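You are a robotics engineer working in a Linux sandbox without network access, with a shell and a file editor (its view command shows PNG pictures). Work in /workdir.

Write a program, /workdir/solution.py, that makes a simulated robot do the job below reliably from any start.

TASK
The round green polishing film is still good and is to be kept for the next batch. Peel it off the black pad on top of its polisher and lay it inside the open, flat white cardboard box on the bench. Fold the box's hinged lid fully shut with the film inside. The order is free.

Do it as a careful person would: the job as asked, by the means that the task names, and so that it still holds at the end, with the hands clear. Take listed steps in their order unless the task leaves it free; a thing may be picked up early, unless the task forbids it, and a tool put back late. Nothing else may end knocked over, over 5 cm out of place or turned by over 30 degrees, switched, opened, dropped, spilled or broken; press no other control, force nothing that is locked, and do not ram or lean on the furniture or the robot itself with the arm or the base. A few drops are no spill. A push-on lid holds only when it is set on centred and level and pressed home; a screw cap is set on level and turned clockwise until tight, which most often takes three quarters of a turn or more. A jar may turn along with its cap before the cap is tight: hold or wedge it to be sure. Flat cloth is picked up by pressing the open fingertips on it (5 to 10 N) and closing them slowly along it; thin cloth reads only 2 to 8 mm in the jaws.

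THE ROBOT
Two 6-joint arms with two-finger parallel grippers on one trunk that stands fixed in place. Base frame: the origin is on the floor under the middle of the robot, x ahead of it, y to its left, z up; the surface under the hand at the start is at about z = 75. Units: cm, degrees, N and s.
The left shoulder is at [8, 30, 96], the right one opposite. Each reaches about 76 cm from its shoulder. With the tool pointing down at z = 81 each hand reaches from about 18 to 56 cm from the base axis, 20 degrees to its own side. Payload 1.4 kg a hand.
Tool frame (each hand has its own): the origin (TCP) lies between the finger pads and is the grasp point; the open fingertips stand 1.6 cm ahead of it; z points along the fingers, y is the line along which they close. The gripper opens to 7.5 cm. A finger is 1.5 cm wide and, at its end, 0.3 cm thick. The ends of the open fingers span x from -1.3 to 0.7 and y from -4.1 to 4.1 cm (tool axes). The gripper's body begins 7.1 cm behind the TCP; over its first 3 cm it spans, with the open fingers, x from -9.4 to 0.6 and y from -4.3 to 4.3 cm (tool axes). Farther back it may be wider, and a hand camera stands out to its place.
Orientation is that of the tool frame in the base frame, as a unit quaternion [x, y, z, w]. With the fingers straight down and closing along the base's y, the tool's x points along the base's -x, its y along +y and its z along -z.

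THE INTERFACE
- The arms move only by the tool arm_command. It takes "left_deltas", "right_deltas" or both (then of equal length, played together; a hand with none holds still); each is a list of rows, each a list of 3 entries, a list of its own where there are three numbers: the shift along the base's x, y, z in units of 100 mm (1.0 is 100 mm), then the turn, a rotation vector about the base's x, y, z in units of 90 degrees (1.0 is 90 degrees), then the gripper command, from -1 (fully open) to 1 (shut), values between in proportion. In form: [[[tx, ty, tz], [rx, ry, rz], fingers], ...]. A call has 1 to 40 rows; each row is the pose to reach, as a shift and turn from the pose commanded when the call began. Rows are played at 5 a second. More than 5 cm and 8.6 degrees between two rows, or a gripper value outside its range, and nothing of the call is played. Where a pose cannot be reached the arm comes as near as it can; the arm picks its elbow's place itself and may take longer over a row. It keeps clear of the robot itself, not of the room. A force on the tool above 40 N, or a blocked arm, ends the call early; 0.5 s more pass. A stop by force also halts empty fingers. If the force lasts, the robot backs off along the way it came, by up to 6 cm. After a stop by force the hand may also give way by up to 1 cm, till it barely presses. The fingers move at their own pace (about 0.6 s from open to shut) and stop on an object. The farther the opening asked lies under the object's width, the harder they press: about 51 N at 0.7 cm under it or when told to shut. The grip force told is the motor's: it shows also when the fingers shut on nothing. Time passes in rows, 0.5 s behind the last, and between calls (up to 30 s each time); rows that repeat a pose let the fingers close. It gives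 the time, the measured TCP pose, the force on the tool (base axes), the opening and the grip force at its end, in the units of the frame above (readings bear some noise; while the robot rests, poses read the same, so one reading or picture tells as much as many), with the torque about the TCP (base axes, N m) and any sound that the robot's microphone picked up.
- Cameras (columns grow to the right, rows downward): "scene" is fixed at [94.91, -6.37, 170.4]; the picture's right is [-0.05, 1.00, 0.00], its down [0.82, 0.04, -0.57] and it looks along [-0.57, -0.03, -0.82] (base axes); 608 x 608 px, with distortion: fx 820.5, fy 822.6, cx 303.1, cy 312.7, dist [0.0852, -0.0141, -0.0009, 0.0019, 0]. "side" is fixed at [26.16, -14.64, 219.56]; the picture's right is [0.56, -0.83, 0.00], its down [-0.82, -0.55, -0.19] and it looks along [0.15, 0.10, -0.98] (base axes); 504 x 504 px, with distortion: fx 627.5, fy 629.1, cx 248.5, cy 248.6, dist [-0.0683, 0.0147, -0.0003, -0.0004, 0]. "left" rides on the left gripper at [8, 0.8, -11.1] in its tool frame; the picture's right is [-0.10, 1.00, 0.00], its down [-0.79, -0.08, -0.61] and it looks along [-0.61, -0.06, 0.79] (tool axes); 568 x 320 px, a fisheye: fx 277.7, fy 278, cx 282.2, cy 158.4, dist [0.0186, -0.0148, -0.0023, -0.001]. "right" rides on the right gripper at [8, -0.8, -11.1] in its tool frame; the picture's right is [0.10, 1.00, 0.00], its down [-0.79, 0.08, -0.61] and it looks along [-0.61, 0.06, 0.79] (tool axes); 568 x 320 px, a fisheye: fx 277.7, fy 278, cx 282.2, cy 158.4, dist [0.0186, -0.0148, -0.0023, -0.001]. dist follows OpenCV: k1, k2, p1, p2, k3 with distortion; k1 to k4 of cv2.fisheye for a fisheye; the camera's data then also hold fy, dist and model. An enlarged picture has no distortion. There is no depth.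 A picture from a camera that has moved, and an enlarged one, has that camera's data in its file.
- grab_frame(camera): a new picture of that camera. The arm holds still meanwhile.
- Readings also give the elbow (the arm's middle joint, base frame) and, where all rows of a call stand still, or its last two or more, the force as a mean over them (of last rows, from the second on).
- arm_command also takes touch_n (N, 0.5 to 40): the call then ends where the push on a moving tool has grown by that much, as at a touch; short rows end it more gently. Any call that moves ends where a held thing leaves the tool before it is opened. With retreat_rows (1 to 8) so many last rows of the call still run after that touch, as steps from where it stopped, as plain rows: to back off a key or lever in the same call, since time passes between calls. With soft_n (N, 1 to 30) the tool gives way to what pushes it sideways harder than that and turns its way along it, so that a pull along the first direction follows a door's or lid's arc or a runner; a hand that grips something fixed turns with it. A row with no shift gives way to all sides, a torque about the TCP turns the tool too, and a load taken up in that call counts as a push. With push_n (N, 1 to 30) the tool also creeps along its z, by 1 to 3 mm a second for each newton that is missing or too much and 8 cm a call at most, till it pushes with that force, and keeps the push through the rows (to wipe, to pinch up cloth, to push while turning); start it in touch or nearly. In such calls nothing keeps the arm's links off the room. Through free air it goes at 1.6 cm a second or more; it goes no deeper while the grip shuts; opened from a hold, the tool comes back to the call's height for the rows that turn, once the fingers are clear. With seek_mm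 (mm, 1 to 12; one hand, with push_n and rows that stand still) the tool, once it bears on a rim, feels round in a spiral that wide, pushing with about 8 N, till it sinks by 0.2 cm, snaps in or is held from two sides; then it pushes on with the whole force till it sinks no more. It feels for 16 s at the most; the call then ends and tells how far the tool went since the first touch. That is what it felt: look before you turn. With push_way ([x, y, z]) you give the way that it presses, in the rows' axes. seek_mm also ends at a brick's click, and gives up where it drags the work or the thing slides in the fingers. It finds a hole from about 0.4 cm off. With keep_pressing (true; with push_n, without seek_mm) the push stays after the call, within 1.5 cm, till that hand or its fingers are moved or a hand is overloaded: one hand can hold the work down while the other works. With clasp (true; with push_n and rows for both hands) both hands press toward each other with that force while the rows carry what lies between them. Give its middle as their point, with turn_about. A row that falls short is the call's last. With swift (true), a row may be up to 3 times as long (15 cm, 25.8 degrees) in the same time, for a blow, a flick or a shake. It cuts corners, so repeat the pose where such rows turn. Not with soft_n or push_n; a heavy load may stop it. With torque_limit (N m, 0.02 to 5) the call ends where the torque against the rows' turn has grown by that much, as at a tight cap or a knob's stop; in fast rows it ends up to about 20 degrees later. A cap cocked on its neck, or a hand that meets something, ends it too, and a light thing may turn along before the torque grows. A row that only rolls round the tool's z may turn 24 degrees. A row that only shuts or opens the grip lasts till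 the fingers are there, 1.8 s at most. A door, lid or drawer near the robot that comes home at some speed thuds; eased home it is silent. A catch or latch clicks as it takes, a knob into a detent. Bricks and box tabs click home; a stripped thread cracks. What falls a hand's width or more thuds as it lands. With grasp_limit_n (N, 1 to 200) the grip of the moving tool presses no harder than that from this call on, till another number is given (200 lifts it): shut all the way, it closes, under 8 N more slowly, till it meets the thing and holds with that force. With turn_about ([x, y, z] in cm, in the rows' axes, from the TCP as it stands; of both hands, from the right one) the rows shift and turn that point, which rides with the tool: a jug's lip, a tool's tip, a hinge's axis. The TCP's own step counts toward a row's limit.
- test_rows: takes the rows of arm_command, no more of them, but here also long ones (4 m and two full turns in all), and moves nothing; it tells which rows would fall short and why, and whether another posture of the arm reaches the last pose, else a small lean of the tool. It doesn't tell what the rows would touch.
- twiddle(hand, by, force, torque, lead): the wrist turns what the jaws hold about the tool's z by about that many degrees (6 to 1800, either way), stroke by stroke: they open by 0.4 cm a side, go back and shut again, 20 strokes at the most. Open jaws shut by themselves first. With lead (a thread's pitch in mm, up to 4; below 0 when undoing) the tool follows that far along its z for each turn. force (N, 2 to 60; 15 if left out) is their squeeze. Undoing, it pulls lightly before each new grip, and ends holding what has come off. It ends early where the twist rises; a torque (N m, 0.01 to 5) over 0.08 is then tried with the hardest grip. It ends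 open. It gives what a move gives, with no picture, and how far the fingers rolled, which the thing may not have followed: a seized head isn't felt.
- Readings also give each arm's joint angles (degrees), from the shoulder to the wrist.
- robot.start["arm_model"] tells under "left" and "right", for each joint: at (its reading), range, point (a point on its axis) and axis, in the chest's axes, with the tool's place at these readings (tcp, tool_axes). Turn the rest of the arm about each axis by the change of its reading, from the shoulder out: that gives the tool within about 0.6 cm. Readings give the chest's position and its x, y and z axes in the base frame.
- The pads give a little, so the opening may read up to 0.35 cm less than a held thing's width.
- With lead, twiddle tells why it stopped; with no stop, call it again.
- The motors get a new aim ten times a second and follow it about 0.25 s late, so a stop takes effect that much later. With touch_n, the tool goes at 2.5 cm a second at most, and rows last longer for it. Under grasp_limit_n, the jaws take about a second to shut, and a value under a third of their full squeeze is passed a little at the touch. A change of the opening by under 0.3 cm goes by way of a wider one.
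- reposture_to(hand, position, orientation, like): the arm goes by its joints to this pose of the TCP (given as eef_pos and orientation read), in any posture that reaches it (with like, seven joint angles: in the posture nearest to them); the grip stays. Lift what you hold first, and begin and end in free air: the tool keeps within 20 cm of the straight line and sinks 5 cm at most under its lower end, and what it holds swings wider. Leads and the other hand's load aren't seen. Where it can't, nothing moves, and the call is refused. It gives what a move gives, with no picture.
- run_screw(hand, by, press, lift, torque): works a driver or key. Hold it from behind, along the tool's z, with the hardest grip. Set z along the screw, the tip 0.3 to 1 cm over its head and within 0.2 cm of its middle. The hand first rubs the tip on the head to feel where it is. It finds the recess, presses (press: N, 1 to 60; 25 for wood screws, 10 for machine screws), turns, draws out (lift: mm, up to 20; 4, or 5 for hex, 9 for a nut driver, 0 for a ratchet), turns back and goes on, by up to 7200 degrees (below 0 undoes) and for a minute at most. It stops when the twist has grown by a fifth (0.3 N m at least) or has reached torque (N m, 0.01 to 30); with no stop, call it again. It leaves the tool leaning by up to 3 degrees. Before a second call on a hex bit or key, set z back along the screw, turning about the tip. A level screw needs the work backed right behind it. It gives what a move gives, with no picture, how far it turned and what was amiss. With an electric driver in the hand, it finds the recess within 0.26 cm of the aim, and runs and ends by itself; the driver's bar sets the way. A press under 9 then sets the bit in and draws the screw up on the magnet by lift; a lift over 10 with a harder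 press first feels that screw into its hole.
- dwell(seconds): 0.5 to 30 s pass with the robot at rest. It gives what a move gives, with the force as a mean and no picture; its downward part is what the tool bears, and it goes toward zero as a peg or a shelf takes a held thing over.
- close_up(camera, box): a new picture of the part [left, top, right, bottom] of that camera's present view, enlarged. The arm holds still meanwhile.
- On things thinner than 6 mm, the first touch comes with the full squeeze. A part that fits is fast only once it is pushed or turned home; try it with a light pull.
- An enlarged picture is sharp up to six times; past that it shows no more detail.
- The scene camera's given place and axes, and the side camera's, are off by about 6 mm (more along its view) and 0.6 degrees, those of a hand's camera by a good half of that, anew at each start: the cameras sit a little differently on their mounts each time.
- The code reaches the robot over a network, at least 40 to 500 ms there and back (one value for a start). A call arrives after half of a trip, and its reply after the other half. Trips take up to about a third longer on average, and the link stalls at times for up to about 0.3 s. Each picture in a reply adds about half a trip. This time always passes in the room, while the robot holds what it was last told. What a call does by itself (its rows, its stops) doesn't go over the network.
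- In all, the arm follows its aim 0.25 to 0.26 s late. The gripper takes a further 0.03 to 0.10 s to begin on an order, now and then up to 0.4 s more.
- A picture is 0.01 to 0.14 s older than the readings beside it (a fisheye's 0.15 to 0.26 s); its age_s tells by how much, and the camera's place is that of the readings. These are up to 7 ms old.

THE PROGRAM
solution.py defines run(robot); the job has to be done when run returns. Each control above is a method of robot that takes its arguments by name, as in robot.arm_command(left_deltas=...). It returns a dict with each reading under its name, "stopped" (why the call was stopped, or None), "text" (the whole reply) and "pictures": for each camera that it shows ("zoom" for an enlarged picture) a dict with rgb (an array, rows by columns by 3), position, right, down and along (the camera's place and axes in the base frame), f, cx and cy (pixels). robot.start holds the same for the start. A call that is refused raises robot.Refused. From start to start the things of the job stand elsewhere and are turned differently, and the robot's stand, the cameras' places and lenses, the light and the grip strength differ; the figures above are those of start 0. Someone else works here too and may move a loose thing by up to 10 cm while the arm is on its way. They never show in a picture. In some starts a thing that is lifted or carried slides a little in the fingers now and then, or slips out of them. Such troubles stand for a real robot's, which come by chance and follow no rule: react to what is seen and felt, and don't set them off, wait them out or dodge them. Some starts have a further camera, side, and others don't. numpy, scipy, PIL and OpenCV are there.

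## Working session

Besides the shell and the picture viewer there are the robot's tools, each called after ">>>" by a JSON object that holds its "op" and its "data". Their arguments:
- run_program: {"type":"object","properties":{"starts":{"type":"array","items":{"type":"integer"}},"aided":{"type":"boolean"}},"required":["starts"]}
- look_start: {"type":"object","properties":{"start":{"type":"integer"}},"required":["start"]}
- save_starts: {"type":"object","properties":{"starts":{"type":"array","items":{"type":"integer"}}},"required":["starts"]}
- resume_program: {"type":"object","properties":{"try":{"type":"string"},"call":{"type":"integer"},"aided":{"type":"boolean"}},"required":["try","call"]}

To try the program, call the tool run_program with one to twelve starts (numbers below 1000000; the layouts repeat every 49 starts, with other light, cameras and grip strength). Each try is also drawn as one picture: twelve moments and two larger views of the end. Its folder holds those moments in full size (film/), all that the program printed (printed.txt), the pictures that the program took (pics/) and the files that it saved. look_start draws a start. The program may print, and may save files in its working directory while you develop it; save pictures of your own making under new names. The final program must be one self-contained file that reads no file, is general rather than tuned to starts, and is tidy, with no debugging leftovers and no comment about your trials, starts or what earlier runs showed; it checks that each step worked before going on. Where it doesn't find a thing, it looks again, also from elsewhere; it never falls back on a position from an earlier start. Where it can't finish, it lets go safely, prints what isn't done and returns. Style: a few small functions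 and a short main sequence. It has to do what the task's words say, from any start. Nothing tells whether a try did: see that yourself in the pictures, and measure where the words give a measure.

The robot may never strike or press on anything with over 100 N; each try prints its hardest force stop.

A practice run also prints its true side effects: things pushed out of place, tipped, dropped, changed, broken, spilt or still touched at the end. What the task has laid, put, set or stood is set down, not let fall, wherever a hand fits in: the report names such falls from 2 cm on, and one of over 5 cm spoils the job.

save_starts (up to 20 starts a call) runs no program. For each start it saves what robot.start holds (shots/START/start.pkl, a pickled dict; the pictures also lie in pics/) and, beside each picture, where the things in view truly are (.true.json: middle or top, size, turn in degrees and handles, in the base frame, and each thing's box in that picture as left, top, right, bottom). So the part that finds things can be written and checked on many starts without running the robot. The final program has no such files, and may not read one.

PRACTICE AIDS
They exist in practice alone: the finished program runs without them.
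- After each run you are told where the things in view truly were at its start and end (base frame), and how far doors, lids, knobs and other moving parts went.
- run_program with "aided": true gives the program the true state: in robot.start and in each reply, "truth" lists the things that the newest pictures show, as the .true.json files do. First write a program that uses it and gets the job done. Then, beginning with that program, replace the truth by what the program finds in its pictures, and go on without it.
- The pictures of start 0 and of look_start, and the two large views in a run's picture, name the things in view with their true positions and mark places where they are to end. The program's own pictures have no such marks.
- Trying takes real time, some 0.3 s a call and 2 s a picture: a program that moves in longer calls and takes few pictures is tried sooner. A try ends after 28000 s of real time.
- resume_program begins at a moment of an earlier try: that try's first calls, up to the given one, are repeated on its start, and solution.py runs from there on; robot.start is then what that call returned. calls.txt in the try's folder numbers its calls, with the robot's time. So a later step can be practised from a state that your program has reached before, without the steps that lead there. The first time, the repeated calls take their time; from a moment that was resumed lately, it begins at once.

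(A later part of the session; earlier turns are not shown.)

```bash
cd /workdir/dev/p; cat e_steps.py; cat z_dbg.py z_opt.py
```

```text
# ---------------------------------------------------------------- finding

def rest(arm):
    arm.swing(Frame(arm.base + 18 * way(5 * arm.side) + 105 * UP, tool(5 * arm.side, 25, 0)))


def withdraw(arm):
    """Leave the start pose, which may be close to things: up, then back and inward."""
    arm.move(Frame(arm.aim.p + [-1.5, 0, 5], tool(0, 10, 0)))
    arm.opening = 0
    arm.move(Frame([24, 22 * arm.side, 102], tool(0, 15, 0)), step=2)
    rest(arm)


def look_out(arm, heading):
    """Go above everything on the bench, with the camera facing along the heading."""
    arm.swing(Frame(arm.base + 36 * way(heading) + 113 * UP, tool(heading, 62, 90 * arm.side)))


def look_down(arm, spot):
    reach = min(np.linalg.norm((spot - arm.base)[:2]) + 2, 45)
    heading = arm.radial(spot) + arm.side * np.degrees(9 / reach)
    arm.swing(Frame(arm.base + reach * way(heading) + 104 * UP, tool(heading, 38, 90 * arm.side)))


def overviews(robot, arms):
    for camera in ('side', 'scene'):
        if camera in robot.start['pictures']:
            yield View(robot.grab_frame(camera=camera)['pictures'][camera])
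    for arm in arms:
        for inward in (15, 40):
            look_out(arm, -inward * arm.side)
            yield arm.view()
        rest(arm)


def find_pad(robot, arms):
    """The middle of the pad under the green film, turned as its polisher is."""
    ahead = level([60, 0, BENCH_Z + PAD_HIGH])
    for view in overviews(robot, arms):
        film = find_film(view, ahead, 60, [0], 1, clarity=0.45)
        if film:
            sight = film.p - view.eye
            pad = view.eye + sight * (ahead.p - view.eye)[2] / sight[2]
            plates = find_squares(view, level(pad, bearing(pad)).out(PLATE), 1.6, PLATE_HALF,
                                  bearing(pad) + np.arange(-45, 45, 1.5), 0.5)
            return level(pad, plates[0].yaw)
    raise GiveUp('the green film was not found')


def find_mount(arm):
    """Learn how the hand's camera sits on its mount."""
    views = [View(arm.picture())]
    for inward in (35, 15):
        look_out(arm, -inward * arm.side)
        views.append(View(arm.picture()))
    fingers, clear = fit_fingers(views, arm.reading)
    if clear.mean() > 0.5:
        arm.mount = fingers.inverse()


def sight_film(arm, near, span):
    """The film, measured in a close-up, if it lies within `span` of `near`."""
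    view = arm.view(grid(near, 8 + span / 2, 8 + span / 2))
    return find_film(view, level(near.p), span, np.linspace(-span, span, 13), span / 3)


def look_at_pad(arm, pad):
    heading = arm.radial(pad.p)
    for back, high in ((17, 12), (19, 18), (23, 12)):
        arm.swing(Frame(pad.p - back * way(heading) + high * UP,
                        tool(heading + 12 * arm.side, 62, 90 * arm.side)))
        film = sight_film(arm, pad, 6)
        if film:
            return film
    raise GiveUp('the film is not seen on its pad')


def sight_box(arm, near, span):
    """The box, if it stands within `span` of `near`, and the close-up that shows it."""
    view = arm.view(grid(near, 8 + span, 8 + span))
    rims = find_squares(view, near.out(RIM_HIGH * UP), span, RIM_HALF, near.yaw + np.arange(-6, 7, 3), 0.6)
    box, clear = fit_box(view, rims[0].shifted(-RIM_HIGH * UP))
    return box if clear.mean() > 0.4 else None, view


def on_bench(arm, box):
    far = max(np.linalg.norm(box.p - arm.pose.p) / 15, 1)
    return arm.learn(box, BENCH_Z * UP, [np.inf, np.inf, 0.25 * far, 0.7 * far**2])


def find_box(arm, pad):
    """Look down on the bench before the polisher, from place to place, for the box and its lid."""
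    for aside in (0, 10, -10, 20, -20):
        spot = pad.out([-29, aside * arm.side, 0]) * [1, 1, 0] + (BENCH_Z + RIM_HIGH) * UP
        look_down(arm, spot)
        rims = find_squares(arm.view(), spot, 20, RIM_HALF, range(0, 90, 3), 0.6)
        box, view = sight_box(arm, rims[0].shifted(-RIM_HIGH * UP), 3)
        if box:
            turned = [Frame(box.p, box.R * turn('z', angle)) for angle in (0, 90, 180, 270)]
            votes = [lid_vote(view, box) for box in turned]
            if max(votes) > max(-0.1, sorted(votes)[-2] + 0.3):
                return on_bench(arm, turned[np.argmax(votes)])
    raise GiveUp('the open box was not found')


def calibrate(arm, pad):
    """Learn the arm's errors from the box and the film; gives the pad as this arm finds it."""
    find_mount(arm)
    find_box(arm, pad)
    look_out(arm, arm.radial(pad.p))
    return level(arm.learn(look_at_pad(arm, pad), pad.p, [0.9, 0.9, 0.9, 0.4]).p, pad.yaw)


# ---------------------------------------------------------------- peeling

def tip_at(point, R):
    return Frame(point - R.apply(TIP), R)


def plan_stroke(arm, pad):
    """Poses of a fingertip that comes down on the film and draws it outward between two posts."""
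    options = []
    for face, aslant, skew, tilt, start in product((-90, 0, 90), (-15, 0, 15), range(-30, 31, 15),
                                                   (66, 72, 77, 82), (2, 3.3, 4.5)):
        inward = way(pad.yaw + face + aslant)
        R = tool(bearing(inward) + skew, tilt, 0)
        touch = tip_at(pad.p - start * inward - R.apply([0.7, 0, 0]), R)
        options.append((abs(aslant) / 50 + abs(skew) / 60 + abs(tilt - 70) / 10 + (start - 2) / 3,
                        [touch.shifted(8 * UP - 7 * inward), touch.shifted(3 * UP - 2 * inward),
                         touch, touch.shifted((start - 7) * inward)]))
    return choose(arm, options, obstacles(pad))


def slide_film(arm, pad):
    """Stroke the film until its edge stands out far enough over the pad's rim; gives the film."""
    clear, near, touch, end = plan_stroke(arm, pad)
    length = np.linalg.norm(end.p - touch.p)
    outward, lead, slid = (end.p - touch.p) / length, 1.3, -np.inf
    for _ in range(10):
        film = look_at_pad(arm, pad)
        before, slid = slid, (film.p - pad.p) @ outward
        if slid > 3.2:
            return film
        if slid < before + 0.3:
            lead = min(lead + 0.3, 2.2)
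        stroke = min(length, 5.3 - slid) * outward
        arm.swing(clear)
        arm.move(near, touch.shifted(1.5 * UP))
        arm.move(touch.shifted(0.3 * UP), step=0.3)
        arm.press(lead)
        arm.move(arm.aim.shifted(stroke), step=0.3)
        arm.move(touch.shifted(stroke - 0.8 * outward + 3 * UP), step=0.5)
        arm.move(clear)
    raise GiveUp('the film does not slide on its pad')


def plan_pinch(arm, pad, film):
    """Poses that bring the open jaws over and under the edge that stands out."""
    inward, options = bearing(pad.p - film.p), []
    for skew, tilt, roll in product(range(-30, 31, 15), (66, 72, 78), (90, -90)):
        ahead = way(inward + skew)
        pinch = tip_at(film.p - 4.9 * ahead + 0.15 * UP, tool(inward + skew, tilt, roll * arm.side))
        options.append((abs(skew) / 30 + abs(tilt - 72) / 12 + (roll < 0),
                        [pinch.shifted(up * UP - back * ahead)
                         for up, back in ((10, 8), (4, 4.5), (0, 3), (0, 0))]))
    return choose(arm, options, obstacles(pad), JAWS_AJAR)


def peel_film(arm, pad):
    """Pinch the film's edge and lift it off; gives where its middle lay, and that in the tool frame."""
    for _ in range(3):
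        film = slide_film(arm, pad)
        clear, near, before, pinch = plan_pinch(arm, pad, film)
        arm.swing(clear)
        arm.move(near)
        shift = (sight_film(arm, level(film.p), 2) or film).p - film.p
        arm.opening = JAWS_AJAR
        arm.settle(before.shifted(shift))
        if arm.settle(pinch.shifted(shift)) > 0.6:
            arm.move(before.shifted(shift))
        arm.grip(0)
        held = arm.pose.into(film.p + shift)
        arm.move(arm.aim.shifted(4 * UP), step=0.5)
        arm.move(clear)
        if arm.holds:
            return film.p + shift, held
    raise GiveUp('the film could not be pinched')


# ---------------------------------------------------------------- laying

def plan_lay(arm, held, place, blocks):
    """Poses, in the frame of the place, that land the film's free edge and unroll it from there."""
    free = np.linalg.norm(held[1:]) - TIP[2] + FILM_R
    chord, rolled, options = free - 0.7, 90 * np.sign(joints(arm.side, arm.aim)[5]), []
    for heading, tilt, roll in product(range(0, 360, 15), range(0, 71, 10), (90, -90)):
        slope, R = np.radians(90 - tilt), tool(heading, tilt, roll)
        stages = [(4.8 - (chord + back) * np.cos(slope), chord * np.sin(slope) + up)
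                  for back, up in ((0, 8), (0, 2), (2, 0))]
        stages += [(6.55 - free + radius * (slope - np.sin(slope)), max(radius * (1 - np.cos(slope)), 1.6))
                   for radius in (chord / slope, 3.5)]
        poses = [tip_at(along * way(heading) + (FLOOR + high) * UP - R.apply([held[0], 0, 0]), R)
                 for along, high in stages]
        options.append((abs(tilt - 40) / 25 + abs((heading + 45) % 90 - 45) / 60 + 1.5 * (roll != rolled),
                        [place.carry(pose) for pose in poses]))
    return [place.inverse().carry(pose) for pose in choose(arm, options, blocks, JAWS_AJAR)]


def let_go(arm, clear):
    arm.grip(JAWS_AJAR)
    arm.move(arm.aim.shifted(arm.aim.R.apply(-3.5 * UP)), step=0.4)
    arm.move(clear)
    arm.grip(0)


def lay_film(arm, pad, held):
    """Unroll the film into the box, which is sighted anew at each stage; gives the box."""
    look_out(arm, arm.radial(pad.p))
    box, may_have_moved = find_box(arm, pad), True
    for _ in range(4):
        above, *path = plan_lay(arm, held, box, obstacles(pad) + lid_blocks(box))
        arm.swing(box.carry(above))
        for pose in path:
            arm.settle(box.carry(pose))
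            if not arm.holds:
                raise GiveUp('the film slipped out of the fingers')
            seen, _ = sight_box(arm, box, 3)
            if seen:
                box = on_bench(arm, seen)
            elif may_have_moved:
                break
        else:
            arm.settle(box.carry(path[-1]))
            let_go(arm, box.carry(path[0]))
            return box
        arm.move(box.carry(above))
        before, box = box, find_box(arm, pad)
        may_have_moved = np.linalg.norm(box.p - before.p) > 2
    raise GiveUp('the box could not be kept in sight')


def put_back(arm, pad, held, spot):
    place = level(spot - FLOOR * UP, bearing(pad.p - spot))
    above, *path = [place.carry(pose) for pose in plan_lay(arm, held, place, obstacles(pad))]
    arm.move(arm.pose.shifted(6 * UP))
    look_out(arm, arm.radial(pad.p))
    arm.swing(above)
    arm.move(*path, step=0.5)
    let_go(arm, above)


def sight_filled_box(arm, near, span):
    """The box and where the film's middle lies in it, if both are seen."""
    box, view = sight_box(arm, near, span)
    film = box and find_film(view, box, 8, [FLOOR], 0.5)
    return (box, box.into(film.p) * [1, 1, 0]) if film else (None, None)


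def draw_film(arm, spot, shift):
    """Set a fingertip on the film at a spot and draw it along."""
    above = arm.aim
    arm.move(tip_at(spot + 1.5 * UP, above.R))
    arm.move(arm.aim.shifted(-1.5 * UP), step=0.3)
    arm.press(1.2)
    goal = arm.pose.p + shift
    for _ in range(3):
        arm.move(arm.aim.shifted((goal - arm.pose.p) * [1, 1, 0]), step=0.2)
    arm.move(arm.pose.shifted(2 * UP), step=0.5)
    arm.move(above)


def centre_film(arm, pad, held, box):
    """See that the film lies within the walls, and draw it there if it does not; gives the box."""
    for _ in range(5):
        seen, offset = sight_filled_box(arm, box, 3)
        if not seen:
            box = find_box(arm, pad)
            arm.swing(box.carry(plan_lay(arm, held, box, obstacles(pad) + lid_blocks(box))[0]))
            continue
        box = on_bench(arm, seen)
        if np.abs(offset).max() < SLACK:
            return box
        draw_film(arm, box.out(offset / 2 + FLOOR * UP), -box.R.apply(offset))
    raise GiveUp('the film is not seen to lie flat in the box')


# ---------------------------------------------------------------- folding

def fold_options(arm, pad, box):
    """Ways for a fingertip to get behind the lid, swing it over, and lead it down by its middle.

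    The finger must be rising steeply when it meets the lid, or it pushes the light box along.
    """
    hand, lid, blocks = np.vstack([hand_points(0), FINGER_END]), lid_blocks(box), obstacles(pad)
    options, best_lean = [], tool(box.yaw + 180, 25, 0).apply(UP)
    for (behind, low), aside in product(((9.7, 8.9), (11.5, 7), (13.5, 5.5)), (0, -5, 5)):
        arc = [*product((118, 105, 92, 79, 66, 53, 66), [aside]), *product(range(66, 0, -13), [0])]
        tips = [box.out(HINGE + [behind, aside, low])]
        tips += [lid_frame(box, angle).out([12.6, y, 0]) for angle, y in arc]
        for heading, tilt, roll in product(range(0, 360, 30), (25, 35, 50), range(-90, 91, 45)):
            R = tool(box.yaw + heading, tilt, roll)
            poses, along = [Frame(p, R) for p in tips - R.apply(TIP)], R.apply(UP)
            entry = [poses[0].shifted(4 * UP - 9 * along), poses[0].shifted(-6 * along), poses[0]]
            room = min(clearance(np.vstack([pose.out(hand) for pose in entry]), lid),
                       clearance(poses[0].out(FINGER_END), blocks))
            penalty = 3 * np.linalg.norm(along - best_lean) + abs(aside) / 5 - abs(roll) / 90
            options.append((penalty + cramp(room), [*entry, *poses[1:], poses[-1].shifted(7 * UP)]))
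    return options


def fold_lid(arm, pad, box):
    above, near, start, *arc, clear = choose(arm, fold_options(arm, pad, box), obstacles(pad))
    arm.swing(above)
    arm.move(near, start)
    arm.move(*arc, step=0.55)
    arm.press(1.5)
    arm.move(clear, step=0.5)


def lid_is_shut(arm, box):
    """Whether the lid lies level at the height of the walls, with no green showing round it."""
    look_down(arm, box.p)
    view = arm.view(grid(box, 11, 11))
    tops = find_squares(view, box.out(RIM_HIGH * UP), 5, LID_HALF, box.yaw + np.arange(-15, 16, 3), 0.4)
    lid, clear = fit_shut_lid(view, tops[0])
    green = view.sample(view.green, grid(tops[0], 8, 0.25))
    return (clear.mean() > 0.5 and lid.R.apply(UP)[2] > np.cos(np.radians(4))
            and np.mean(green > np.nanmedian(green) + 20) < 0.005)


def follow_box(arm, pad, box):
    """The filled box as it now stands; the film in it makes up for walls that are hard to see."""
    seen, offset = sight_filled_box(arm, box, 5)
    if not seen:
        return find_box(arm, pad)
    return on_bench(arm, seen.shifted(seen.R.apply(offset - np.clip(offset, -SLACK, SLACK))))


def shut_lid(arm, other, pad, box):
    """Fold the lid with whichever arm stands better for it, until it is seen to be shut."""
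    arm.move(arm.aim.shifted(6 * UP))
    look_down(arm, box.p)
    own, others = (cheapest(each, fold_options(each, pad, box), obstacles(pad))[0] for each in (arm, other))
    if others + 1 < own:
        rest(arm)
        arm = other
        find_mount(arm)
        look_down(arm, box.p)
    box = follow_box(arm, pad, box)
    for _ in range(3):
        fold_lid(arm, pad, box)
        if lid_is_shut(arm, box):
            return
        with suppress(GiveUp):                 # a lid that is partly shut hides the box
            box = follow_box(arm, pad, box)
    raise GiveUp('the lid does not stay shut')


def run(robot):
    arms = [Arm(robot, 1), Arm(robot, -1)]
    undone = 'the film is not in the box and the lid is not shut'
    try:
        for arm in arms:
            withdraw(arm)
        pad = find_pad(robot, arms)
        arm, other = arms if pad.p[1] > 0 else arms[::-1]
        pad = calibrate(arm, pad)
        spot, held = peel_film(arm, pad)
        try:
            box = lay_film(arm, pad, held)
        finally:
            if arm.holds:
                put_back(arm, pad, held, spot)
        box = centre_film(arm, pad, held, box)
        undone = 'the lid is not shut'
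        shut_lid(arm, other, pad, box)
        print('Done: the film lies in the box and the lid is shut.')
    except (GiveUp, robot.Refused) as trouble:
        print(f'Not done: {undone} ({trouble}).')
        with suppress(GiveUp, robot.Refused):
            for arm in arms:
                arm.move(arm.pose.shifted(5 * UP))


# ---- development hooks
import inspect, traceback
np.set_printoptions(precision=2,suppress=True,linewidth=200)
def log(*a):
    with open('log.txt','a') as f: print(*a,file=f)
TRUTH={}; NCALL=[0]
def tru():
    f,b,l=(TRUTH.get(n) for n in ('polishing film','lapping film box','film box lid'))
    s=''
    if f: s+=' film %s top %s'%(f['centre'],f['top_z'])
    if b: s+=' box %s yaw %s tilt %s'%(b['centre'],b['yaw'],b['tilt'])
    if l and b: s+=' hinge %.0f lid %s'%(bearing(np.array(l['pivot'])-b['centre']),l['now'])
    if f and l and b and f['centre'][2]<80: s+=' inbox %s'%level(b['centre'],bearing(np.array(l['pivot'])-b['centre'])).into(np.array(f['centre']))
    return s and 'TRUE'+s
def _hook(robot):
    for t in robot.start.get('truth',[]): TRUTH.setdefault(t['name'],t)
    for n in ('arm_command','grab_frame','close_up','dwell'):
        def wrap(fn,n):
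            def f(**k):
                o=fn(**k); NCALL[0]+=1
                for t in o.get('truth',[]) or []:
                    if t['name'] in ('polishing film','lapping film box','film box lid'): TRUTH[t['name']]=t
                if n=='arm_command':
                    extra=[l for l in o['text'].split('\n') if not l.startswith(('left_','right_','t:','chest','right joints','left joints','stopped','truth'))]
                    if extra or o['stopped']: log('   !!',o['stopped'],extra)
                return o
            return f
        setattr(robot,n,wrap(getattr(robot,n),n))
_read=Arm.read
def _r(s,o):
    _read(s,o); s.o=o
Arm.read=_r
_play=Arm.play
def _p(s,poses,**k):
    try: _play(s,poses,**k)
    finally:
        o=s.o; st=[f for f in inspect.stack()[1:] if f.function not in ('move','swing','grip','_p','play')]
        fr=st[1] if st[0].function in ('settle','press') else st[0]
        cl=min(clearance(p.out(hand_points(s.opening)),obstacles(PADS[-1])) for p in poses) if PADS else 9; el=min(np.degrees(joints(s.side,p)[2]-s.offsets[2]) for p in poses)
        log('#%d %s:%d%s'%(NCALL[0],fr.function,fr.lineno,'+'*(fr is not st[0])),s.name[0],'t',o['t'],'cmd',poses[-1].p,'lag',s.pose.p-poses[-1].p,'dR',(s.pose.R*poses[-1].R.inv()).as_rotvec(degrees=True).round(1),'w',s.width,'F',np.array(o[s.name+'_wrist_force']),'cl %.1f el %.0f'%(cl,el))
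        if any(k in SRC(fr) for k in SHOTS): snap(s)
Arm.play=_p
SHOTS=[]; PADS=[]
def SRC(fr): return (fr.code_context or [''])[0]
def snap(s):
    s.robot.grab_frame(camera=s.name); v=SCENE[0]; X=s.pose.out(TIP*2); u,w=v.pixels(X); Q=12*v.focal[0]/np.linalg.norm(X-v.eye)
    s.robot.close_up(camera='scene',box=[int(max(0,u-Q)),int(max(0,w-Q)),int(min(608,u+Q)),int(min(608,w+Q))]); log('      snap',tru())
SCENE=[]
def show(x):
    if isinstance(x,Frame): return '<%s yaw %.1f tilt %s>'%(x.p,x.yaw,np.degrees(x.R.apply(UP)[:2]).round(1))
    if isinstance(x,View): return 'view'
    if isinstance(x,tuple): return ' '.join(show(y) for y in x)
    if isinstance(x,np.ndarray) and x.size>8: return 'clear %.2f %s'%(x.mean(),x[:len(x)//4*4].reshape(4,-1).mean(1))
    if isinstance(x,(float,np.floating)): return '%.2f'%x
    return str(x)
STEPS=('slide_film','peel_film','lay_film','fold_lid','centre_film','find_box','shut_lid')
def fl(f): return [f.p.tolist(),f.R.as_quat().tolist()]
def unfl(x): return Frame(x[0],Rot.from_quat(x[1]))
def dump(name,a):
    import json; s=a[0]
    with open('states.txt','a') as f: print(json.dumps(dict(call=NCALL[0],name=name,side=s.side,opening=s.opening,offsets=s.offsets.tolist(),mount=fl(s.mount),sent=fl(s.sent),sightings=[[q.tolist(),fl(l),np.array(p).tolist(),[min(x,1e9) for x in d]] for q,l,p,d in s.sightings],args=[fl(x) if isinstance(x,Frame) else x.tolist() for x in a[1:] if isinstance(x,(Frame,np.ndarray))])),file=f)
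def undump(robot,d):
    s=Arm(robot,d['side']); s.opening=d['opening']; s.offsets=np.array(d['offsets']); s.mount=unfl(d['mount']); s.sent=unfl(d['sent'])
    s.sightings=[(np.array(q),unfl(l),np.array(p),dd) for q,l,p,dd in d['sightings']]; return s,[unfl(x) if len(x)==2 else np.array(x) for x in d['args']]
def _trace(name,truth=False):
    fn=globals()[name]
    def f(*a,**k):
        if a and isinstance(a[0],Arm) and name in STEPS: dump(name,a)
        r=fn(*a,**k); log('   #%d %s ->'%(NCALL[0],name),show(r),tru() if truth else '')
        if name in ('find_pad','calibrate'): PADS.append(r)
        return r
    globals()[name]=f
for _n in ('fit_box','fit_shut_lid','find_film','lid_vote','find_disc','fit_fingers'): _trace(_n)
for _n in ('find_pad','find_box','slide_film','peel_film','lay_film','sight_filled_box','follow_box','draw_film','fold_lid','sight_film','on_bench','lid_is_shut','centre_film','calibrate'):
    if _n in globals(): _trace(_n,True)
_fo=fit_outline
def fit_outline(view,image,*a):
    r=_fo(view,image,*a)
    if image is view.filmy: log('   fit_film ->',show(r))
    return r
_learn=Arm.learn
def _l(s,*a):
    r=_learn(s,*a); log('   offsets',np.degrees(s.offsets).round(1)); return r
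Arm.learn=_l
_choose=choose
def choose(arm,options,blocks,opening=0.0):
    r=_choose(arm,options,blocks,opening); pen=[o[0] for o in options if o[1] is r][0]
    z=r[0].R.apply(UP)
    log('   choose pen %.2f reach %.1f clear %.1f heading %.0f tilt %.0f q %s'%(pen,min(spare_reach(joints(arm.side,p)-arm.offsets) for p in r),clearance(np.vstack([p.out(hand_points(opening)) for p in r]),blocks),bearing(z),np.degrees(np.arccos(-z[2])),np.degrees(joints(arm.side,r[0])).round()))
    return r
_run=run
def run(robot):
    _hook(robot); log(tru())
    if 'scene' in robot.start['pictures']: SCENE.append(View(robot.start['pictures']['scene']))
    try: _run(robot)
    except Exception: log(traceback.format_exc()); print(traceback.format_exc().strip().split('\n')[-1])
    log('END',tru())
SHOTS=[]
```

```bash
cd /workdir/runs; ls; ls 040*122* 040*122*/pics; cat 040*122*/printed.txt | head -120
```

```text
004_start2
005_start2
006_start2
007_start2
008_start2
009_start2
010_start2
011_start2
012_start2
013_start0
013_start13
013_start16
013_start19
013_start23
013_start29
013_start34
013_start7
014_start0
014_start7
015_start0
015_start7
016_start0
016_start13
016_start16
016_start19
017_start0
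018_start0
019_start0
020_start10
020_start19
020_start24
020_start46
021_start17
021_start19
021_start22
021_start23
021_start24
021_start46
022_start23
023_start23
024_start23
025_start0
025_start15
025_start16
025_start28
025_start34
025_start40
025_start47
025_start5
026_start47
027_start47
028_start47
029_start23
030_start28
031_start50
031_start51
031_start52
031_start58
031_start61
031_start70
031_start74
031_start79
031_start84
031_start86
031_start90
031_start93
032_start102
032_start104
032_start105
032_start106
032_start109
032_start112
032_start116
032_start118
032_start124
032_start125
032_start127
032_start129
038_start104
038_start113
038_start114
038_start130
038_start131
038_start134
038_start136
038_start137
038_start140
038_start141
038_start143
038_start146
039_start114
040_start108
040_start111
040_start114
040_start115
040_start117
040_start120
040_start121
040_start122
040_start142
040_start144
040_start145
040_start163
040_start122:
calls.txt
film
film.png
log.txt
pics
printed.txt
solution.py
states.txt

040_start122/pics:
000_left.json
000_left.png
000_right.json
000_right.png
000_scene.json
000_scene.png
000_side.json
000_side.png
010_side.json
010_side.png
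011_left.json
011_left.png
014_left.json
014_left.png
016_left.json
016_left.png
019_left.json
019_left.png
020_left.json
020_left.png
021_zoom.json
021_zoom.png
026_left.json
026_left.png
027_zoom.json
027_zoom.png
029_left.json
029_left.png
030_zoom.json
030_zoom.png
044_left.json
044_left.png
045_zoom.json
045_zoom.png
060_left.json
060_left.png
061_zoom.json
061_zoom.png
065_left.json
065_left.png
066_zoom.json
066_zoom.png
080_left.json
080_left.png
081_zoom.json
081_zoom.png
085_left.json
085_left.png
086_zoom.json
086_zoom.png
098_left.json
098_left.png
099_zoom.json
099_zoom.png
103_left.json
103_left.png
104_zoom.json
104_zoom.png
119_left.json
119_left.png
120_left.json
120_left.png
121_zoom.json
121_zoom.png
126_left.json
126_left.png
127_zoom.json
127_zoom.png
130_left.json
130_left.png
131_zoom.json
131_zoom.png
136_left.json
136_left.png
137_zoom.json
137_zoom.png
141_left.json
141_left.png
142_zoom.json
142_zoom.png
148_left.json
148_left.png
150_zoom.json
150_zoom.png
162_left.json
162_left.png
163_zoom.json
163_zoom.png
168_right.json
168_right.png
170_right.json
170_right.png
172_right.json
172_right.png
175_right.json
175_right.png
176_zoom.json
176_zoom.png
190_right.json
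190_right.png
191_zoom.json
191_zoom.png
Done: the film lies in the box and the lid is shut.
```

```bash
cd /workdir/runs/040_start122; cut -c1-230 log.txt | sed -n 20,150p
```

```text
   #16 lid_vote -> 0.02 
   offsets [-0.  -0.2  0.2  0.2 -0.1  0.1]
   #16 on_bench -> <[54.21 -1.27 75.  ] yaw -74.1 tilt [0. 0.]> 
   #16 find_box -> <[54.21 -1.27 75.  ] yaw -74.1 tilt [0. 0.]> 
#17 look_out:503 l t 38.1 cmd [ 41.47  23.87 113.  ] lag [ 0.11 -0.32 -0.17] dR [ 0.2  0.5 -0.5] w 0.02 F [ 3.7 -1.6  4.3] cl 7.4 el 82
#18 look_at_pad:557 l t 44.0 cmd [ 59.76  20.72 113.9 ] lag [-0.25 -0.16  0.27] dR [-0.1 -0.3 -0.6] w 0.02 F [-4.9  2.7 -4.1] cl 7.1 el 61
   #20 find_disc -> 66.06 [ 75.51  18.82 102.9 ] 
   fit_film -> <[ 76.94  18.31 102.08] yaw -1.0 tilt [-0.7  1.9]> clear 0.75 [0.76 0.76 0.74 0.75]
   #20 find_film -> <[ 76.94  18.31 102.08] yaw -1.0 tilt [-0.7  1.9]> 
   #20 sight_film -> <[ 76.94  18.31 102.08] yaw -1.0 tilt [-0.7  1.9]> 
   offsets [-0.5  0.1 -0.1  1.3  0.1  2. ]
   #20 calibrate -> <[ 76.51  17.86 102.03] yaw 44.6 tilt [0. 0.]> 
   choose pen 1.28 reach 3.1 clear 2.6 heading -30 tilt 72 q [  5.  54.  40. 125.  33.  12.]
#21 look_at_pad:557 l t 46.2 cmd [ 59.76  20.74 114.03] lag [-0.38 -0.05  0.12] dR [ 0.4  0.2 -0.4] w 0.02 F [-4.7  1.3 -1.1] cl 7.1 el 61
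   #23 find_disc -> 68.44 [ 76.51  17.86 102.03] 
   fit_film -> <[ 76.53  17.81 102.07] yaw 0.6 tilt [-0.   0.1]> clear 0.75 [0.76 0.75 0.73 0.74]
   #23 find_film -> <[ 76.53  17.81 102.07] yaw 0.6 tilt [-0.   0.1]> 
   #23 sight_film -> <[ 76.53  17.81 102.07] yaw 0.6 tilt [-0.   0.1]> 
#24 slide_film:634 l t 52.6 cmd [ 67.31  26.7  111.19] lag [-0.21 -0.14  0.24] dR [ 0.2 -0.2 -0.1] w 0.02 F [-9.  -0.9 -4.9] cl 5.2 el 40
#25 slide_film:635 l t 55.5 cmd [ 72.22  21.72 104.69] lag [-0.35  0.23  0.21] dR [ 0.3  0.1 -0.2] w 0.02 F [-9.2  0.  -2.7] cl 2.6 el 34
#26 slide_film:636 l t 57.0 cmd [ 72.22  21.72 103.49] lag [-0.09  0.19  0.63] dR [ 0.2 -0.5 -0.3] w 0.02 F [ 1.5 -0.6  2.5] cl 2.6 el 35
#27 slide_film:637+ l t 58.2 cmd [ 72.22  21.72 102.82] lag [-0.08  0.15  0.42] dR [ 0.2 -0.3 -0.2] w 0.02 F [2.7 0.3 1.6] cl 2.6 el 38
#28 slide_film:637+ l t 59.4 cmd [ 72.22  21.72 101.94] lag [0.3  0.12 1.2 ] dR [ 0.1 -2.1 -0.3] w 0.02 F [7.5 1.  5. ] cl 2.6 el 40
#29 slide_film:638 l t 61.8 cmd [ 70.47  23.5  101.94] lag [ 0.43 -0.14  0.42] dR [-0.3 -1.4 -0.1] w 0.02 F [7.9 0.6 0.7] cl 2.6 el 43
#30 slide_film:639 l t 64.3 cmd [ 71.03  22.93 106.19] lag [-0.07  0.19  0.51] dR [-0.2 -0.7 -0.1] w 0.02 F [-9.8 -0.1 -3.1] cl 3.2 el 37
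#31 slide_film:640 l t 66.5 cmd [ 67.31  26.7  111.19] lag [ 0.44 -0.13 -0.64] dR [-0.2  0.2  0.2] w 0.02 F [ 6.5 -0.4  1.9] cl 4.0 el 38
#32 look_at_pad:557 l t 72.0 cmd [ 59.76  20.74 114.03] lag [ 0.33 -0.   -0.51] dR [-0.6  0.3 -0.1] w 0.02 F [4.1 0.  2.3] cl 5.2 el 41
   #34 find_disc -> 67.91 [ 75.51  17.86 102.03] 
   fit_film -> <[ 75.71  18.07 102.08] yaw -0.2 tilt [-0.1  0.1]> clear 0.75 [0.76 0.77 0.74 0.74]
   #34 find_film -> <[ 75.71  18.07 102.08] yaw -0.2 tilt [-0.1  0.1]> 
   #34 sight_film -> <[ 75.71  18.07 102.08] yaw -0.2 tilt [-0.1  0.1]> 
#35 slide_film:634 l t 78.3 cmd [ 67.31  26.7  111.19] lag [-0.22 -0.2   0.35] dR [ 0.4 -0.4  0.2] w 0.02 F [-1.   0.1  0.4] cl 5.2 el 40
#36 slide_film:635 l t 81.4 cmd [ 72.22  21.72 104.69] lag [-0.16  0.24  0.35] dR [ 0.2 -0.4  0.1] w 0.02 F [-16.7   0.5  -4.6] cl 2.6 el 34
#37 slide_film:636 l t 82.9 cmd [ 72.22  21.72 103.49] lag [-0.01  0.13  0.75] dR [ 0.2 -0.5  0.2] w 0.02 F [1.7 0.4 1.2] cl 2.6 el 35
#38 slide_film:637+ l t 84.0 cmd [ 72.22  21.72 102.93] lag [-0.    0.23  0.39] dR [ 0.2 -0.3  0.1] w 0.02 F [9.3 0.1 4.3] cl 2.6 el 38
#39 slide_film:637+ l t 85.5 cmd [ 72.22  21.72 102.03] lag [0.3  0.1  1.11] dR [ 0.2 -1.6  0. ] w 0.02 F [4.7 0.1 2.6] cl 2.6 el 40
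#40 slide_film:637+ l t 86.3 cmd [ 72.22  21.72 101.83] lag [0.4  0.07 1.29] dR [ 0.1 -2.  -0. ] w 0.02 F [ 5.7 -0.2  2.8] cl 2.6 el 42
#41 slide_film:638 l t 88.7 cmd [ 70.47  23.5  101.83] lag [ 0.54 -0.39  0.97] dR [-0.4 -2.1 -0.2] w 0.02 F [ 6.6 -0.6  1.8] cl 2.6 el 43
#42 slide_film:639 l t 91.2 cmd [ 71.03  22.93 106.19] lag [-0.13  0.1   0.51] dR [-0.3 -0.6 -0. ] w 0.02 F [-3.2  1.   0.1] cl 3.2 el 37
#43 slide_film:640 l t 93.4 cmd [ 67.31  26.7  111.19] lag [ 0.44 -0.13 -0.67] dR [-0.3  0.5  0.4] w 0.02 F [6.  1.  0.8] cl 4.0 el 38
#44 look_at_pad:557 l t 98.9 cmd [ 59.76  20.74 114.03] lag [ 0.33 -0.04 -0.51] dR [-0.2  0.3 -0.1] w 0.02 F [ 7.2 -2.3  3.7] cl 5.2 el 41
   #46 find_disc -> 62.92 [ 75.01  23.36 103.03] 
   fit_film -> <[ 74.12  23.58 103.57] yaw 2.1 tilt [ 2.3 -0. ]> clear 0.47 [0.13 0.3  0.73 0.74]
   #46 find_film -> <[ 74.12  23.58 103.57] yaw 2.1 tilt [ 2.3 -0. ]> 
   #46 sight_film -> <[ 74.12  23.58 103.57] yaw 2.1 tilt [ 2.3 -0. ]> 
   #46 slide_film -> <[ 74.12  23.58 103.57] yaw 2.1 tilt [ 2.3 -0. ]> 
   choose pen 1.50 reach 1.4 clear 3.0 heading -37 tilt 66 q [ 11.  68.  58. 134.  43. 114.]
#47 peel_film:661 l t 104.6 cmd [ 62.7   32.29 114.37] lag [-0.17 -0.06  0.38] dR [-0.2 -0.3  0.2] w 0.02 F [-5.8 -2.5 -4. ] cl 6.5 el 58
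#48 peel_film:662 l t 106.7 cmd [ 65.48  30.17 108.37] lag [-0.24  0.12  0.87] dR [-0.1 -0.8 -0.2] w 0.02 F [1.5 1.1 2.3] cl 5.9 el 59
   #50 find_disc -> 53.23 [ 75.62  23.58 102.24] 
   fit_film -> <[ 75.71  24.53 102.51] yaw -0.1 tilt [3.6 1.3]> clear 0.45 [0.03 0.43 0.68 0.64]
   #50 find_film -> <[ 75.71  24.53 102.51] yaw -0.1 tilt [3.6 1.3]> 
   #50 sight_film -> <[ 75.71  24.53 102.51] yaw -0.1 tilt [3.6 1.3]> 
#51 peel_film:665+ l t 110.4 cmd [ 68.27  30.21 103.31] lag [-0.34  0.08  0.32] dR [-0.1 -0.  -0.4] w 2.19 F [-4.6 -0.6  0. ] cl 2.2 el 65
#52 peel_film:665+ l t 111.3 cmd [ 68.61  30.13 103.  ] lag [-0.33  0.04  0.11] dR [-0.1  0.1 -0.4] w 2.19 F [-9.  -1.6 -2.4] cl 2.0 el 65
#53 peel_film:665+ l t 112.1 cmd [ 68.6   30.17 103.2 ] lag [-0.22  0.03  0.22] dR [-0.1 -0.1 -0.3] w 2.19 F [-7.3 -0.4 -0.8] cl 2.1 el 65
#54 peel_film:665+ l t 112.9 cmd [ 68.49  30.17 103.09] lag [-0.11  0.06  0.33] dR [-0.1 -0.3 -0.1] w 2.19 F [2.3 0.5 1.6] cl 2.1 el 65
#55 peel_film:666+ l t 114.7 cmd [ 70.66  28.39 103.31] lag [-0.23  0.1   0.55] dR [ 0.2 -0.8 -0.4] w 2.19 F [-7.7 -1.7 -1.5] cl 2.2 el 57
#56 peel_film:666+ l t 115.8 cmd [ 70.88  28.29 102.76] lag [-0.25  0.13  0.53] dR [ 0.1 -0.7 -0.2] w 2.19 F [-1.9 -0.3  0.1] cl 3.3 el 56
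#57 peel_film:668 l t 117.7 cmd [ 70.88  28.29 102.76] lag [-0.16  0.11  0.52] dR [ 0.1 -0.5 -0.2] w 0.0 F [-2.4  0.5 -0.5] cl 3.7 el 56
#58 peel_film:670 l t 120.1 cmd [ 70.88  28.29 106.76] lag [-0.14  0.09  0.21] dR [ 0.1 -0.3 -0.2] w 0.0 F [-9.3 -1.2 -3.8] cl 3.8 el 48
#59 peel_film:671 l t 123.2 cmd [ 62.7   32.29 114.37] lag [ 0.53  0.03 -0.43] dR [-0.3  0.3  0.5] w 0.0 F [10.3  2.3  3.9] cl 4.9 el 49
   choose pen 1.28 reach 3.1 clear 2.6 heading -30 tilt 72 q [  5.  54.  40. 125.  33.  12.]
#60 look_at_pad:557 l t 128.6 cmd [ 59.76  20.74 114.03] lag [ 0.27  0.05 -0.63] dR [ 0.5  0.8 -0.3] w 0.0 F [-0.6  1.4 -1.3] cl 6.5 el 58
   #62 find_disc -> 62.03 [ 75.01  23.36 103.03] 
   fit_film -> <[ 73.98  23.66 103.71] yaw 0.9 tilt [ 2.5 -0.1]> clear 0.47 [0.1  0.29 0.74 0.74]
   #62 find_film -> <[ 73.98  23.66 103.71] yaw 0.9 tilt [ 2.5 -0.1]> 
   #62 sight_film -> <[ 73.98  23.66 103.71] yaw 0.9 tilt [ 2.5 -0.1]> 
   #62 slide_film -> <[ 73.98  23.66 103.71] yaw 0.9 tilt [ 2.5 -0.1]> 
   choose pen 1.50 reach 1.6 clear 3.0 heading -36 tilt 66 q [ 10.  69.  59. 134.  42. 113.]
#63 peel_film:661 l t 134.4 cmd [ 62.43  32.19 114.51] lag [-0.11 -0.17  0.31] dR [-0.2 -0.4  0.3] w 0.0 F [-3.8 -1.5 -0.9] cl 6.6 el 59
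#64 peel_film:662 l t 136.5 cmd [ 65.24  30.11 108.51] lag [-0.2   0.04  0.85] dR [ 0.1 -0.7 -0.2] w 0.0 F [0.7 0.3 2.2] cl 6.0 el 60
   #66 find_disc -> 56.56 [ 75.98  22.66 101.71] 
   fit_film -> <[ 75.78  24.31 102.4 ] yaw -0.7 tilt [3.3 1.5]> clear 0.46 [0.04 0.43 0.69 0.68]
   #66 find_film -> <[ 75.78  24.31 102.4 ] yaw -0.7 tilt [3.3 1.5]> 
   #66 sight_film -> <[ 75.78  24.31 102.4 ] yaw -0.7 tilt [3.3 1.5]> 
#67 peel_film:665+ l t 140.3 cmd [ 68.25  29.87 103.2 ] lag [-0.25  0.07  0.36] dR [-0.  -0.  -0.4] w 2.19 F [-5.3 -0.9  0. ] cl 2.1 el 66
#68 peel_film:665+ l t 141.2 cmd [ 68.5   29.8  102.84] lag [-0.22  0.1   0.36] dR [ 0.  -0.3 -0.4] w 2.19 F [-6.  -0.6  0.2] cl 1.9 el 66
#69 peel_film:666+ l t 143.1 cmd [ 70.66  28.09 103.2 ] lag [-0.13  0.05  0.49] dR [ 0.1 -0.9 -0.2] w 2.19 F [-5.8  0.6 -0.7] cl 2.1 el 58
#70 peel_film:666+ l t 144.1 cmd [ 70.8   28.03 102.71] lag [-0.14  0.06  0.68] dR [ 0.1 -0.9 -0.1] w 2.19 F [-4.4 -0.2 -0.1] cl 3.2 el 57
#71 peel_film:666+ l t 144.9 cmd [ 70.81  28.03 102.51] lag [-0.14  0.09  0.72] dR [ 0.1 -0.7  0.1] w 2.19 F [-0.3 -0.2  1.3] cl 3.0 el 57
#72 peel_film:668 l t 146.7 cmd [ 70.81  28.03 102.51] lag [-0.14  0.08  0.7 ] dR [ 0.1 -0.7  0.1] w 0.02 F [-3.5 -0.3  0.9] cl 3.3 el 57
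#73 peel_film:670 l t 149.1 cmd [ 70.81  28.03 106.51] lag [-0.11  0.06 -0.13] dR [-0.  -0.2  0.1] w 0.02 F [-11.6  -1.4  -4.5] cl 3.4 el 49
#74 peel_film:671 l t 152.3 cmd [ 62.43  32.19 114.51] lag [ 0.39 -0.07 -0.39] dR [0.  0.1 0.5] w 0.02 F [5.2 0.3 1.5] cl 4.5 el 50
   choose pen 1.28 reach 3.1 clear 2.6 heading -30 tilt 72 q [  5.  54.  40. 125.  33.  12.]
#75 look_at_pad:557 l t 158.0 cmd [ 59.76  20.74 114.03] lag [ 0.11  0.01 -0.67] dR [ 0.2  0.8 -0.5] w 0.02 F [ 0.3  1.6 -3. ] cl 6.6 el 59
   #77 find_disc -> 63.23 [ 75.01  23.36 103.03] 
   fit_film -> <[ 74.25  23.52 103.47] yaw 0.2 tilt [2.1 0.3]> clear 0.47 [0.12 0.31 0.72 0.73]
   #77 find_film -> <[ 74.25  23.52 103.47] yaw 0.2 tilt [2.1 0.3]> 
   #77 sight_film -> <[ 74.25  23.52 103.47] yaw 0.2 tilt [2.1 0.3]> 
   #77 slide_film -> <[ 74.25  23.52 103.47] yaw 0.2 tilt [2.1 0.3]> 
   choose pen 1.50 reach 1.2 clear 2.9 heading -38 tilt 66 q [ 11.  67.  56. 136.  44. 115.]
#78 peel_film:661 l t 163.8 cmd [ 62.98  32.41 114.27] lag [-0.24 -0.05  0.22] dR [-0.1 -0.2  0. ] w 0.02 F [-4.4 -2.1 -1.3] cl 6.5 el 56
#79 peel_film:662 l t 165.9 cmd [ 65.73  30.25 108.27] lag [-0.26  0.23  0.81] dR [-0.1 -0.8 -0.4] w 0.02 F [-0.1  1.7  2. ] cl 5.8 el 57
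   #81 find_disc -> 56.80 [ 76.25  22.02 101.47] 
   fit_film -> <[ 76.53  22.11 101.45] yaw 0.2 tilt [ 0.7 -0.1]> clear 0.41 [0.04 0.17 0.74 0.7 ]
   #81 find_film -> <[ 76.53  22.11 101.45] yaw 0.2 tilt [ 0.7 -0.1]> 
   #81 sight_film -> <[ 76.53  22.11 101.45] yaw 0.2 tilt [ 0.7 -0.1]> 
#82 peel_film:665+ l t 170.1 cmd [ 69.18  27.91 102.25] lag [-0.2   0.18  0.37] dR [-0.  -0.1 -0.4] w 2.18 F [-2.7  0.8 -1.1] cl 2.6 el 64
#83 peel_film:665+ l t 171.0 cmd [ 69.38  27.73 101.88] lag [-0.13  0.18  0.8 ] dR [ 0.1 -1.  -0.3] w 2.18 F [-3.   0.8  0.6] cl 2.8 el 64
#84 peel_film:665+ l t 171.8 cmd [ 69.32  27.72 101.45] lag [-0.16  0.15  0.35] dR [ 0.  -0.2 -0.1] w 2.18 F [-7.5 -0.9 -1.4] cl 2.8 el 64
#85 peel_film:665+ l t 172.6 cmd [ 69.34  27.75 101.9 ] lag [-0.07  0.1   0.08] dR [-0.2  0.3  0.2] w 2.18 F [-7.  -0.8 -0.3] cl 2.7 el 64
#86 peel_film:666+ l t 174.4 cmd [ 71.54  26.05 102.25] lag [-0.21  0.19  0.46] dR [ 0.  -0.7  0.1] w 2.18 F [-10.8  -0.8  -2. ] cl 1.8 el 55
#87 peel_film:666+ l t 175.4 cmd [ 71.74  25.86 101.78] lag [-0.19  0.12  0.46] dR [ 0.1 -0.8  0. ] w 2.18 F [-13.2  -0.9  -2.5] cl 1.5 el 54
#88 peel_film:668 l t 177.2 cmd [ 71.74  25.86 101.78] lag [-0.17  0.1   0.51] dR [ 0.  -1.   0.1] w 0.14 F [-5.9 -0.3 -1. ] cl 1.7 el 54
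#89 peel_film:670 l t 179.7 cmd [ 71.74  25.86 105.78] lag [-0.1   0.02  0.02] dR [ 0.  -0.3 -0.1] w 0.14 F [-5.4  0.6 -2.5] cl 1.7 el 46
#90 peel_film:671 l t 183.1 cmd [ 62.98  32.41 114.27] lag [ 0.41 -0.02 -0.35] dR [-0.1  0.2  0.1] w 0.14 F [5.6 0.5 1.4] cl 2.9 el 47
   #90 peel_film -> [ 76.53  22.11 101.45] [0.04 1.76 6.08] 
#91 look_out:503 l t 190.8 cmd [ 41.48  23.89 113.  ] lag [0.14 0.01 0.04] dR [ 0.3  0.2 -0.7] w 0.14 F [ 0.9  1.9 -1.1] cl 8.8 el 57
#92 look_down:509 l t 195.2 cmd [ 47.83  13.4  104.  ] lag [0.07 0.11 0.25] dR [-0.1 -0.7  0.3] w 0.14 F [-1.6  1.5 -0.7] cl 7.4 el 81
   #95 fit_box -> <[53.26 -1.22 74.8 ] yaw 13.7 tilt [ 0.1 -1. ]> clear 0.52 [0.22 0.76 0.84 0.24] 
   #95 lid_vote -> -0.66 
   #95 lid_vote -> -0.79 
   #95 lid_vote -> -0.62 
   #95 lid_vote -> -0.02 
   offsets [-0.4  0.1 -0.2  1.4  0.3  2.1]
   #95 on_bench -> <[53.23 -1.27 74.88] yaw -76.4 tilt [0. 0.]> 
   #95 find_box -> <[53.23 -1.27 74.88] yaw -76.4 tilt [0. 0.]> 
   choose pen 0.90 reach 4.1 clear 3.2 heading -16 tilt 30 q [-42.  45.  45. 152. -12.  68.]
#96 lay_film:709 l t 202.9 cmd [52.08 -0.98 93.66] lag [0.08 0.08 0.41] dR [-0.4 -0.6 -0.4] w 0.14 F [-8.6  9.1 -2.5] cl 6.0 el 45
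#97 lay_film:711+ l t 206.0 cmd [52.08 -0.98 87.66] lag [ 0.21 -0.17  1.  ] dR [-0.4 -0.8 -0.5] w 0.14 F [-0.3  0.1  1. ] cl 8.2 el 46
#98 lay_film:711+ l t 207.3 cmd [51.86 -0.81 86.66] lag [ 0.29 -0.15  0.98] dR [-0.7 -1.  -0.3] w 0.14 F [0.7 0.8 2. ] cl 7.7 el 56
   #100 fit_box -> <[52.82 -1.72 75.33] yaw -76.4 tilt [-0.5 -1.2]> clear 0.64 [0.27 0.74 0.79 0.78] 
   offsets [0.4 0.  0.1 0.6 1.9 3. ]
   #100 on_bench -> <[53.03 -1.76 75.03] yaw -77.2 tilt [0. 0.]> 
#101 lay_film:711+ l t 209.0 cmd [50.93 -1.15 85.81] lag [ 0.07  0.03 -0.6 ] dR [ 0.2  0.5 -0.3] w 0.14 F [ 5.1 -3.7 -0.2] cl 7.1 el 58
#102 lay_film:711+ l t 210.0 cmd [50.86 -1.19 86.41] lag [ 0.16  0.03 -0.67] dR [ 0.2  0.5 -0.4] w 0.14 F [ 4.4 -3.3 -1.3] cl 7.9 el 61
   #104 fit_box -> <[53.08 -1.87 75.19] yaw -77.1 tilt [-0.5 -0.3]> clear 0.63 [0.25 0.76 0.8  0.73] 
   offsets [ 0.6 -0.   0.2  0.5  2.3  3.3]
   #104 on_bench -> <[53.13 -1.87 75.1 ] yaw -77.3 tilt [0. 0.]> 
#105 lay_film:711+ l t 213.2 cmd [49.74 -0.87 81.84] lag [ 0.42 -0.18  0.99] dR [-0.9 -0.7 -0.2] w 0.14 F [ 4.8 -1.8  1.4] cl 6.6 el 62
```

View /workdir/runs/040_start122/film.png

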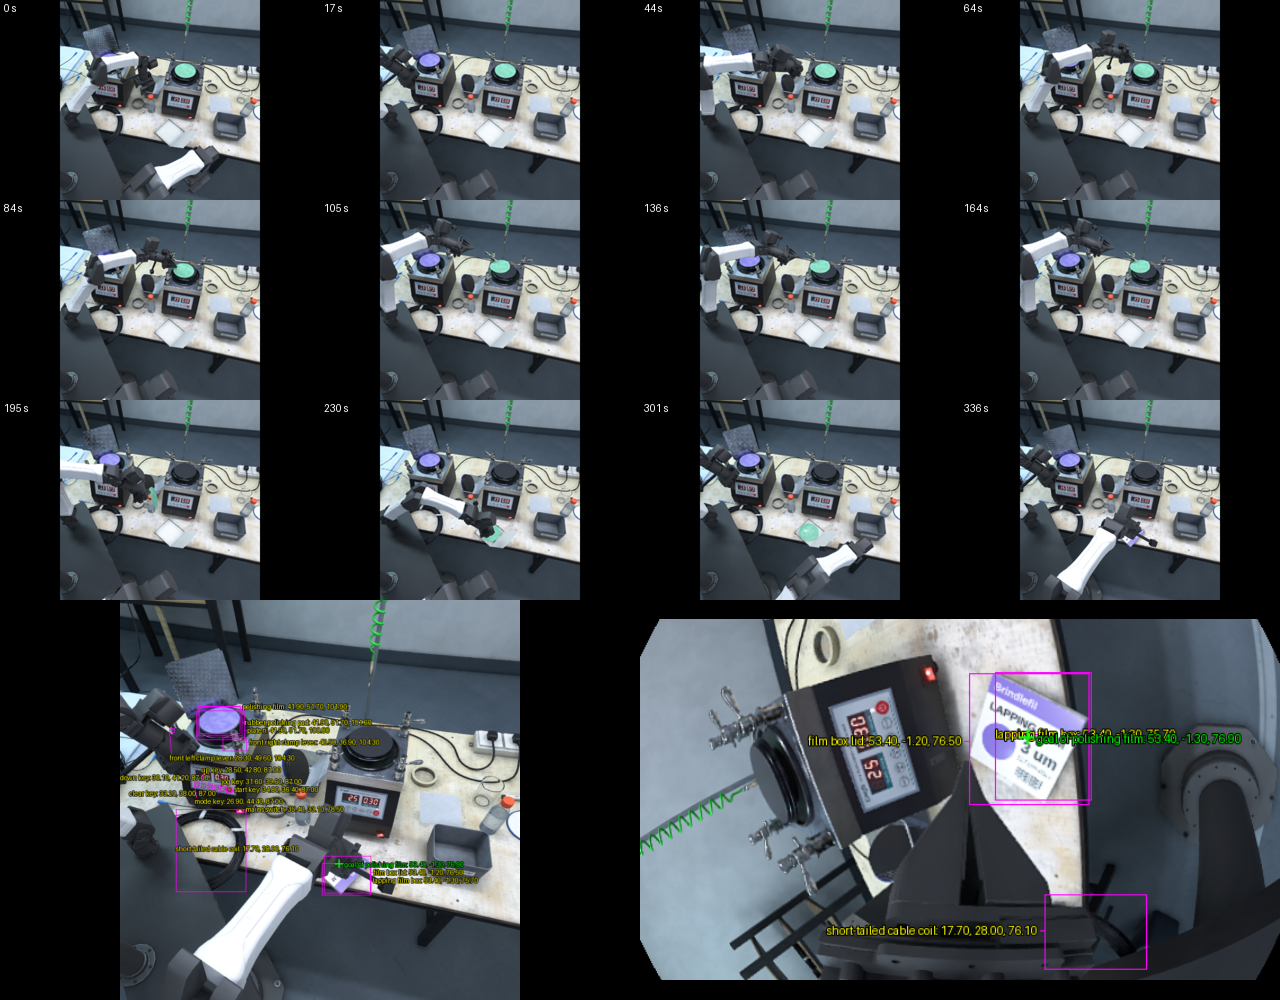

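```bash
cd /workdir/runs/040_start122/pics; python3 -c "
from PIL import Image
fs=['045_zoom','061_zoom','066_zoom','081_zoom','099_zoom','104_zoom']
ims=[Image.open(f+'.png').convert('RGB') for f in fs]
print([i.size for i in ims])
W=Image.new('RGB',(1500,900))
for k,i in enumerate(ims):
    i.thumbnail((500,450)); W.paste(i,((k%3)*500,(k//3)*450))
W.save('/tmp/m.png')"
```

```text
[(568, 568), (568, 568), (568, 568), (568, 568), (568, 568), (568, 568)]
```

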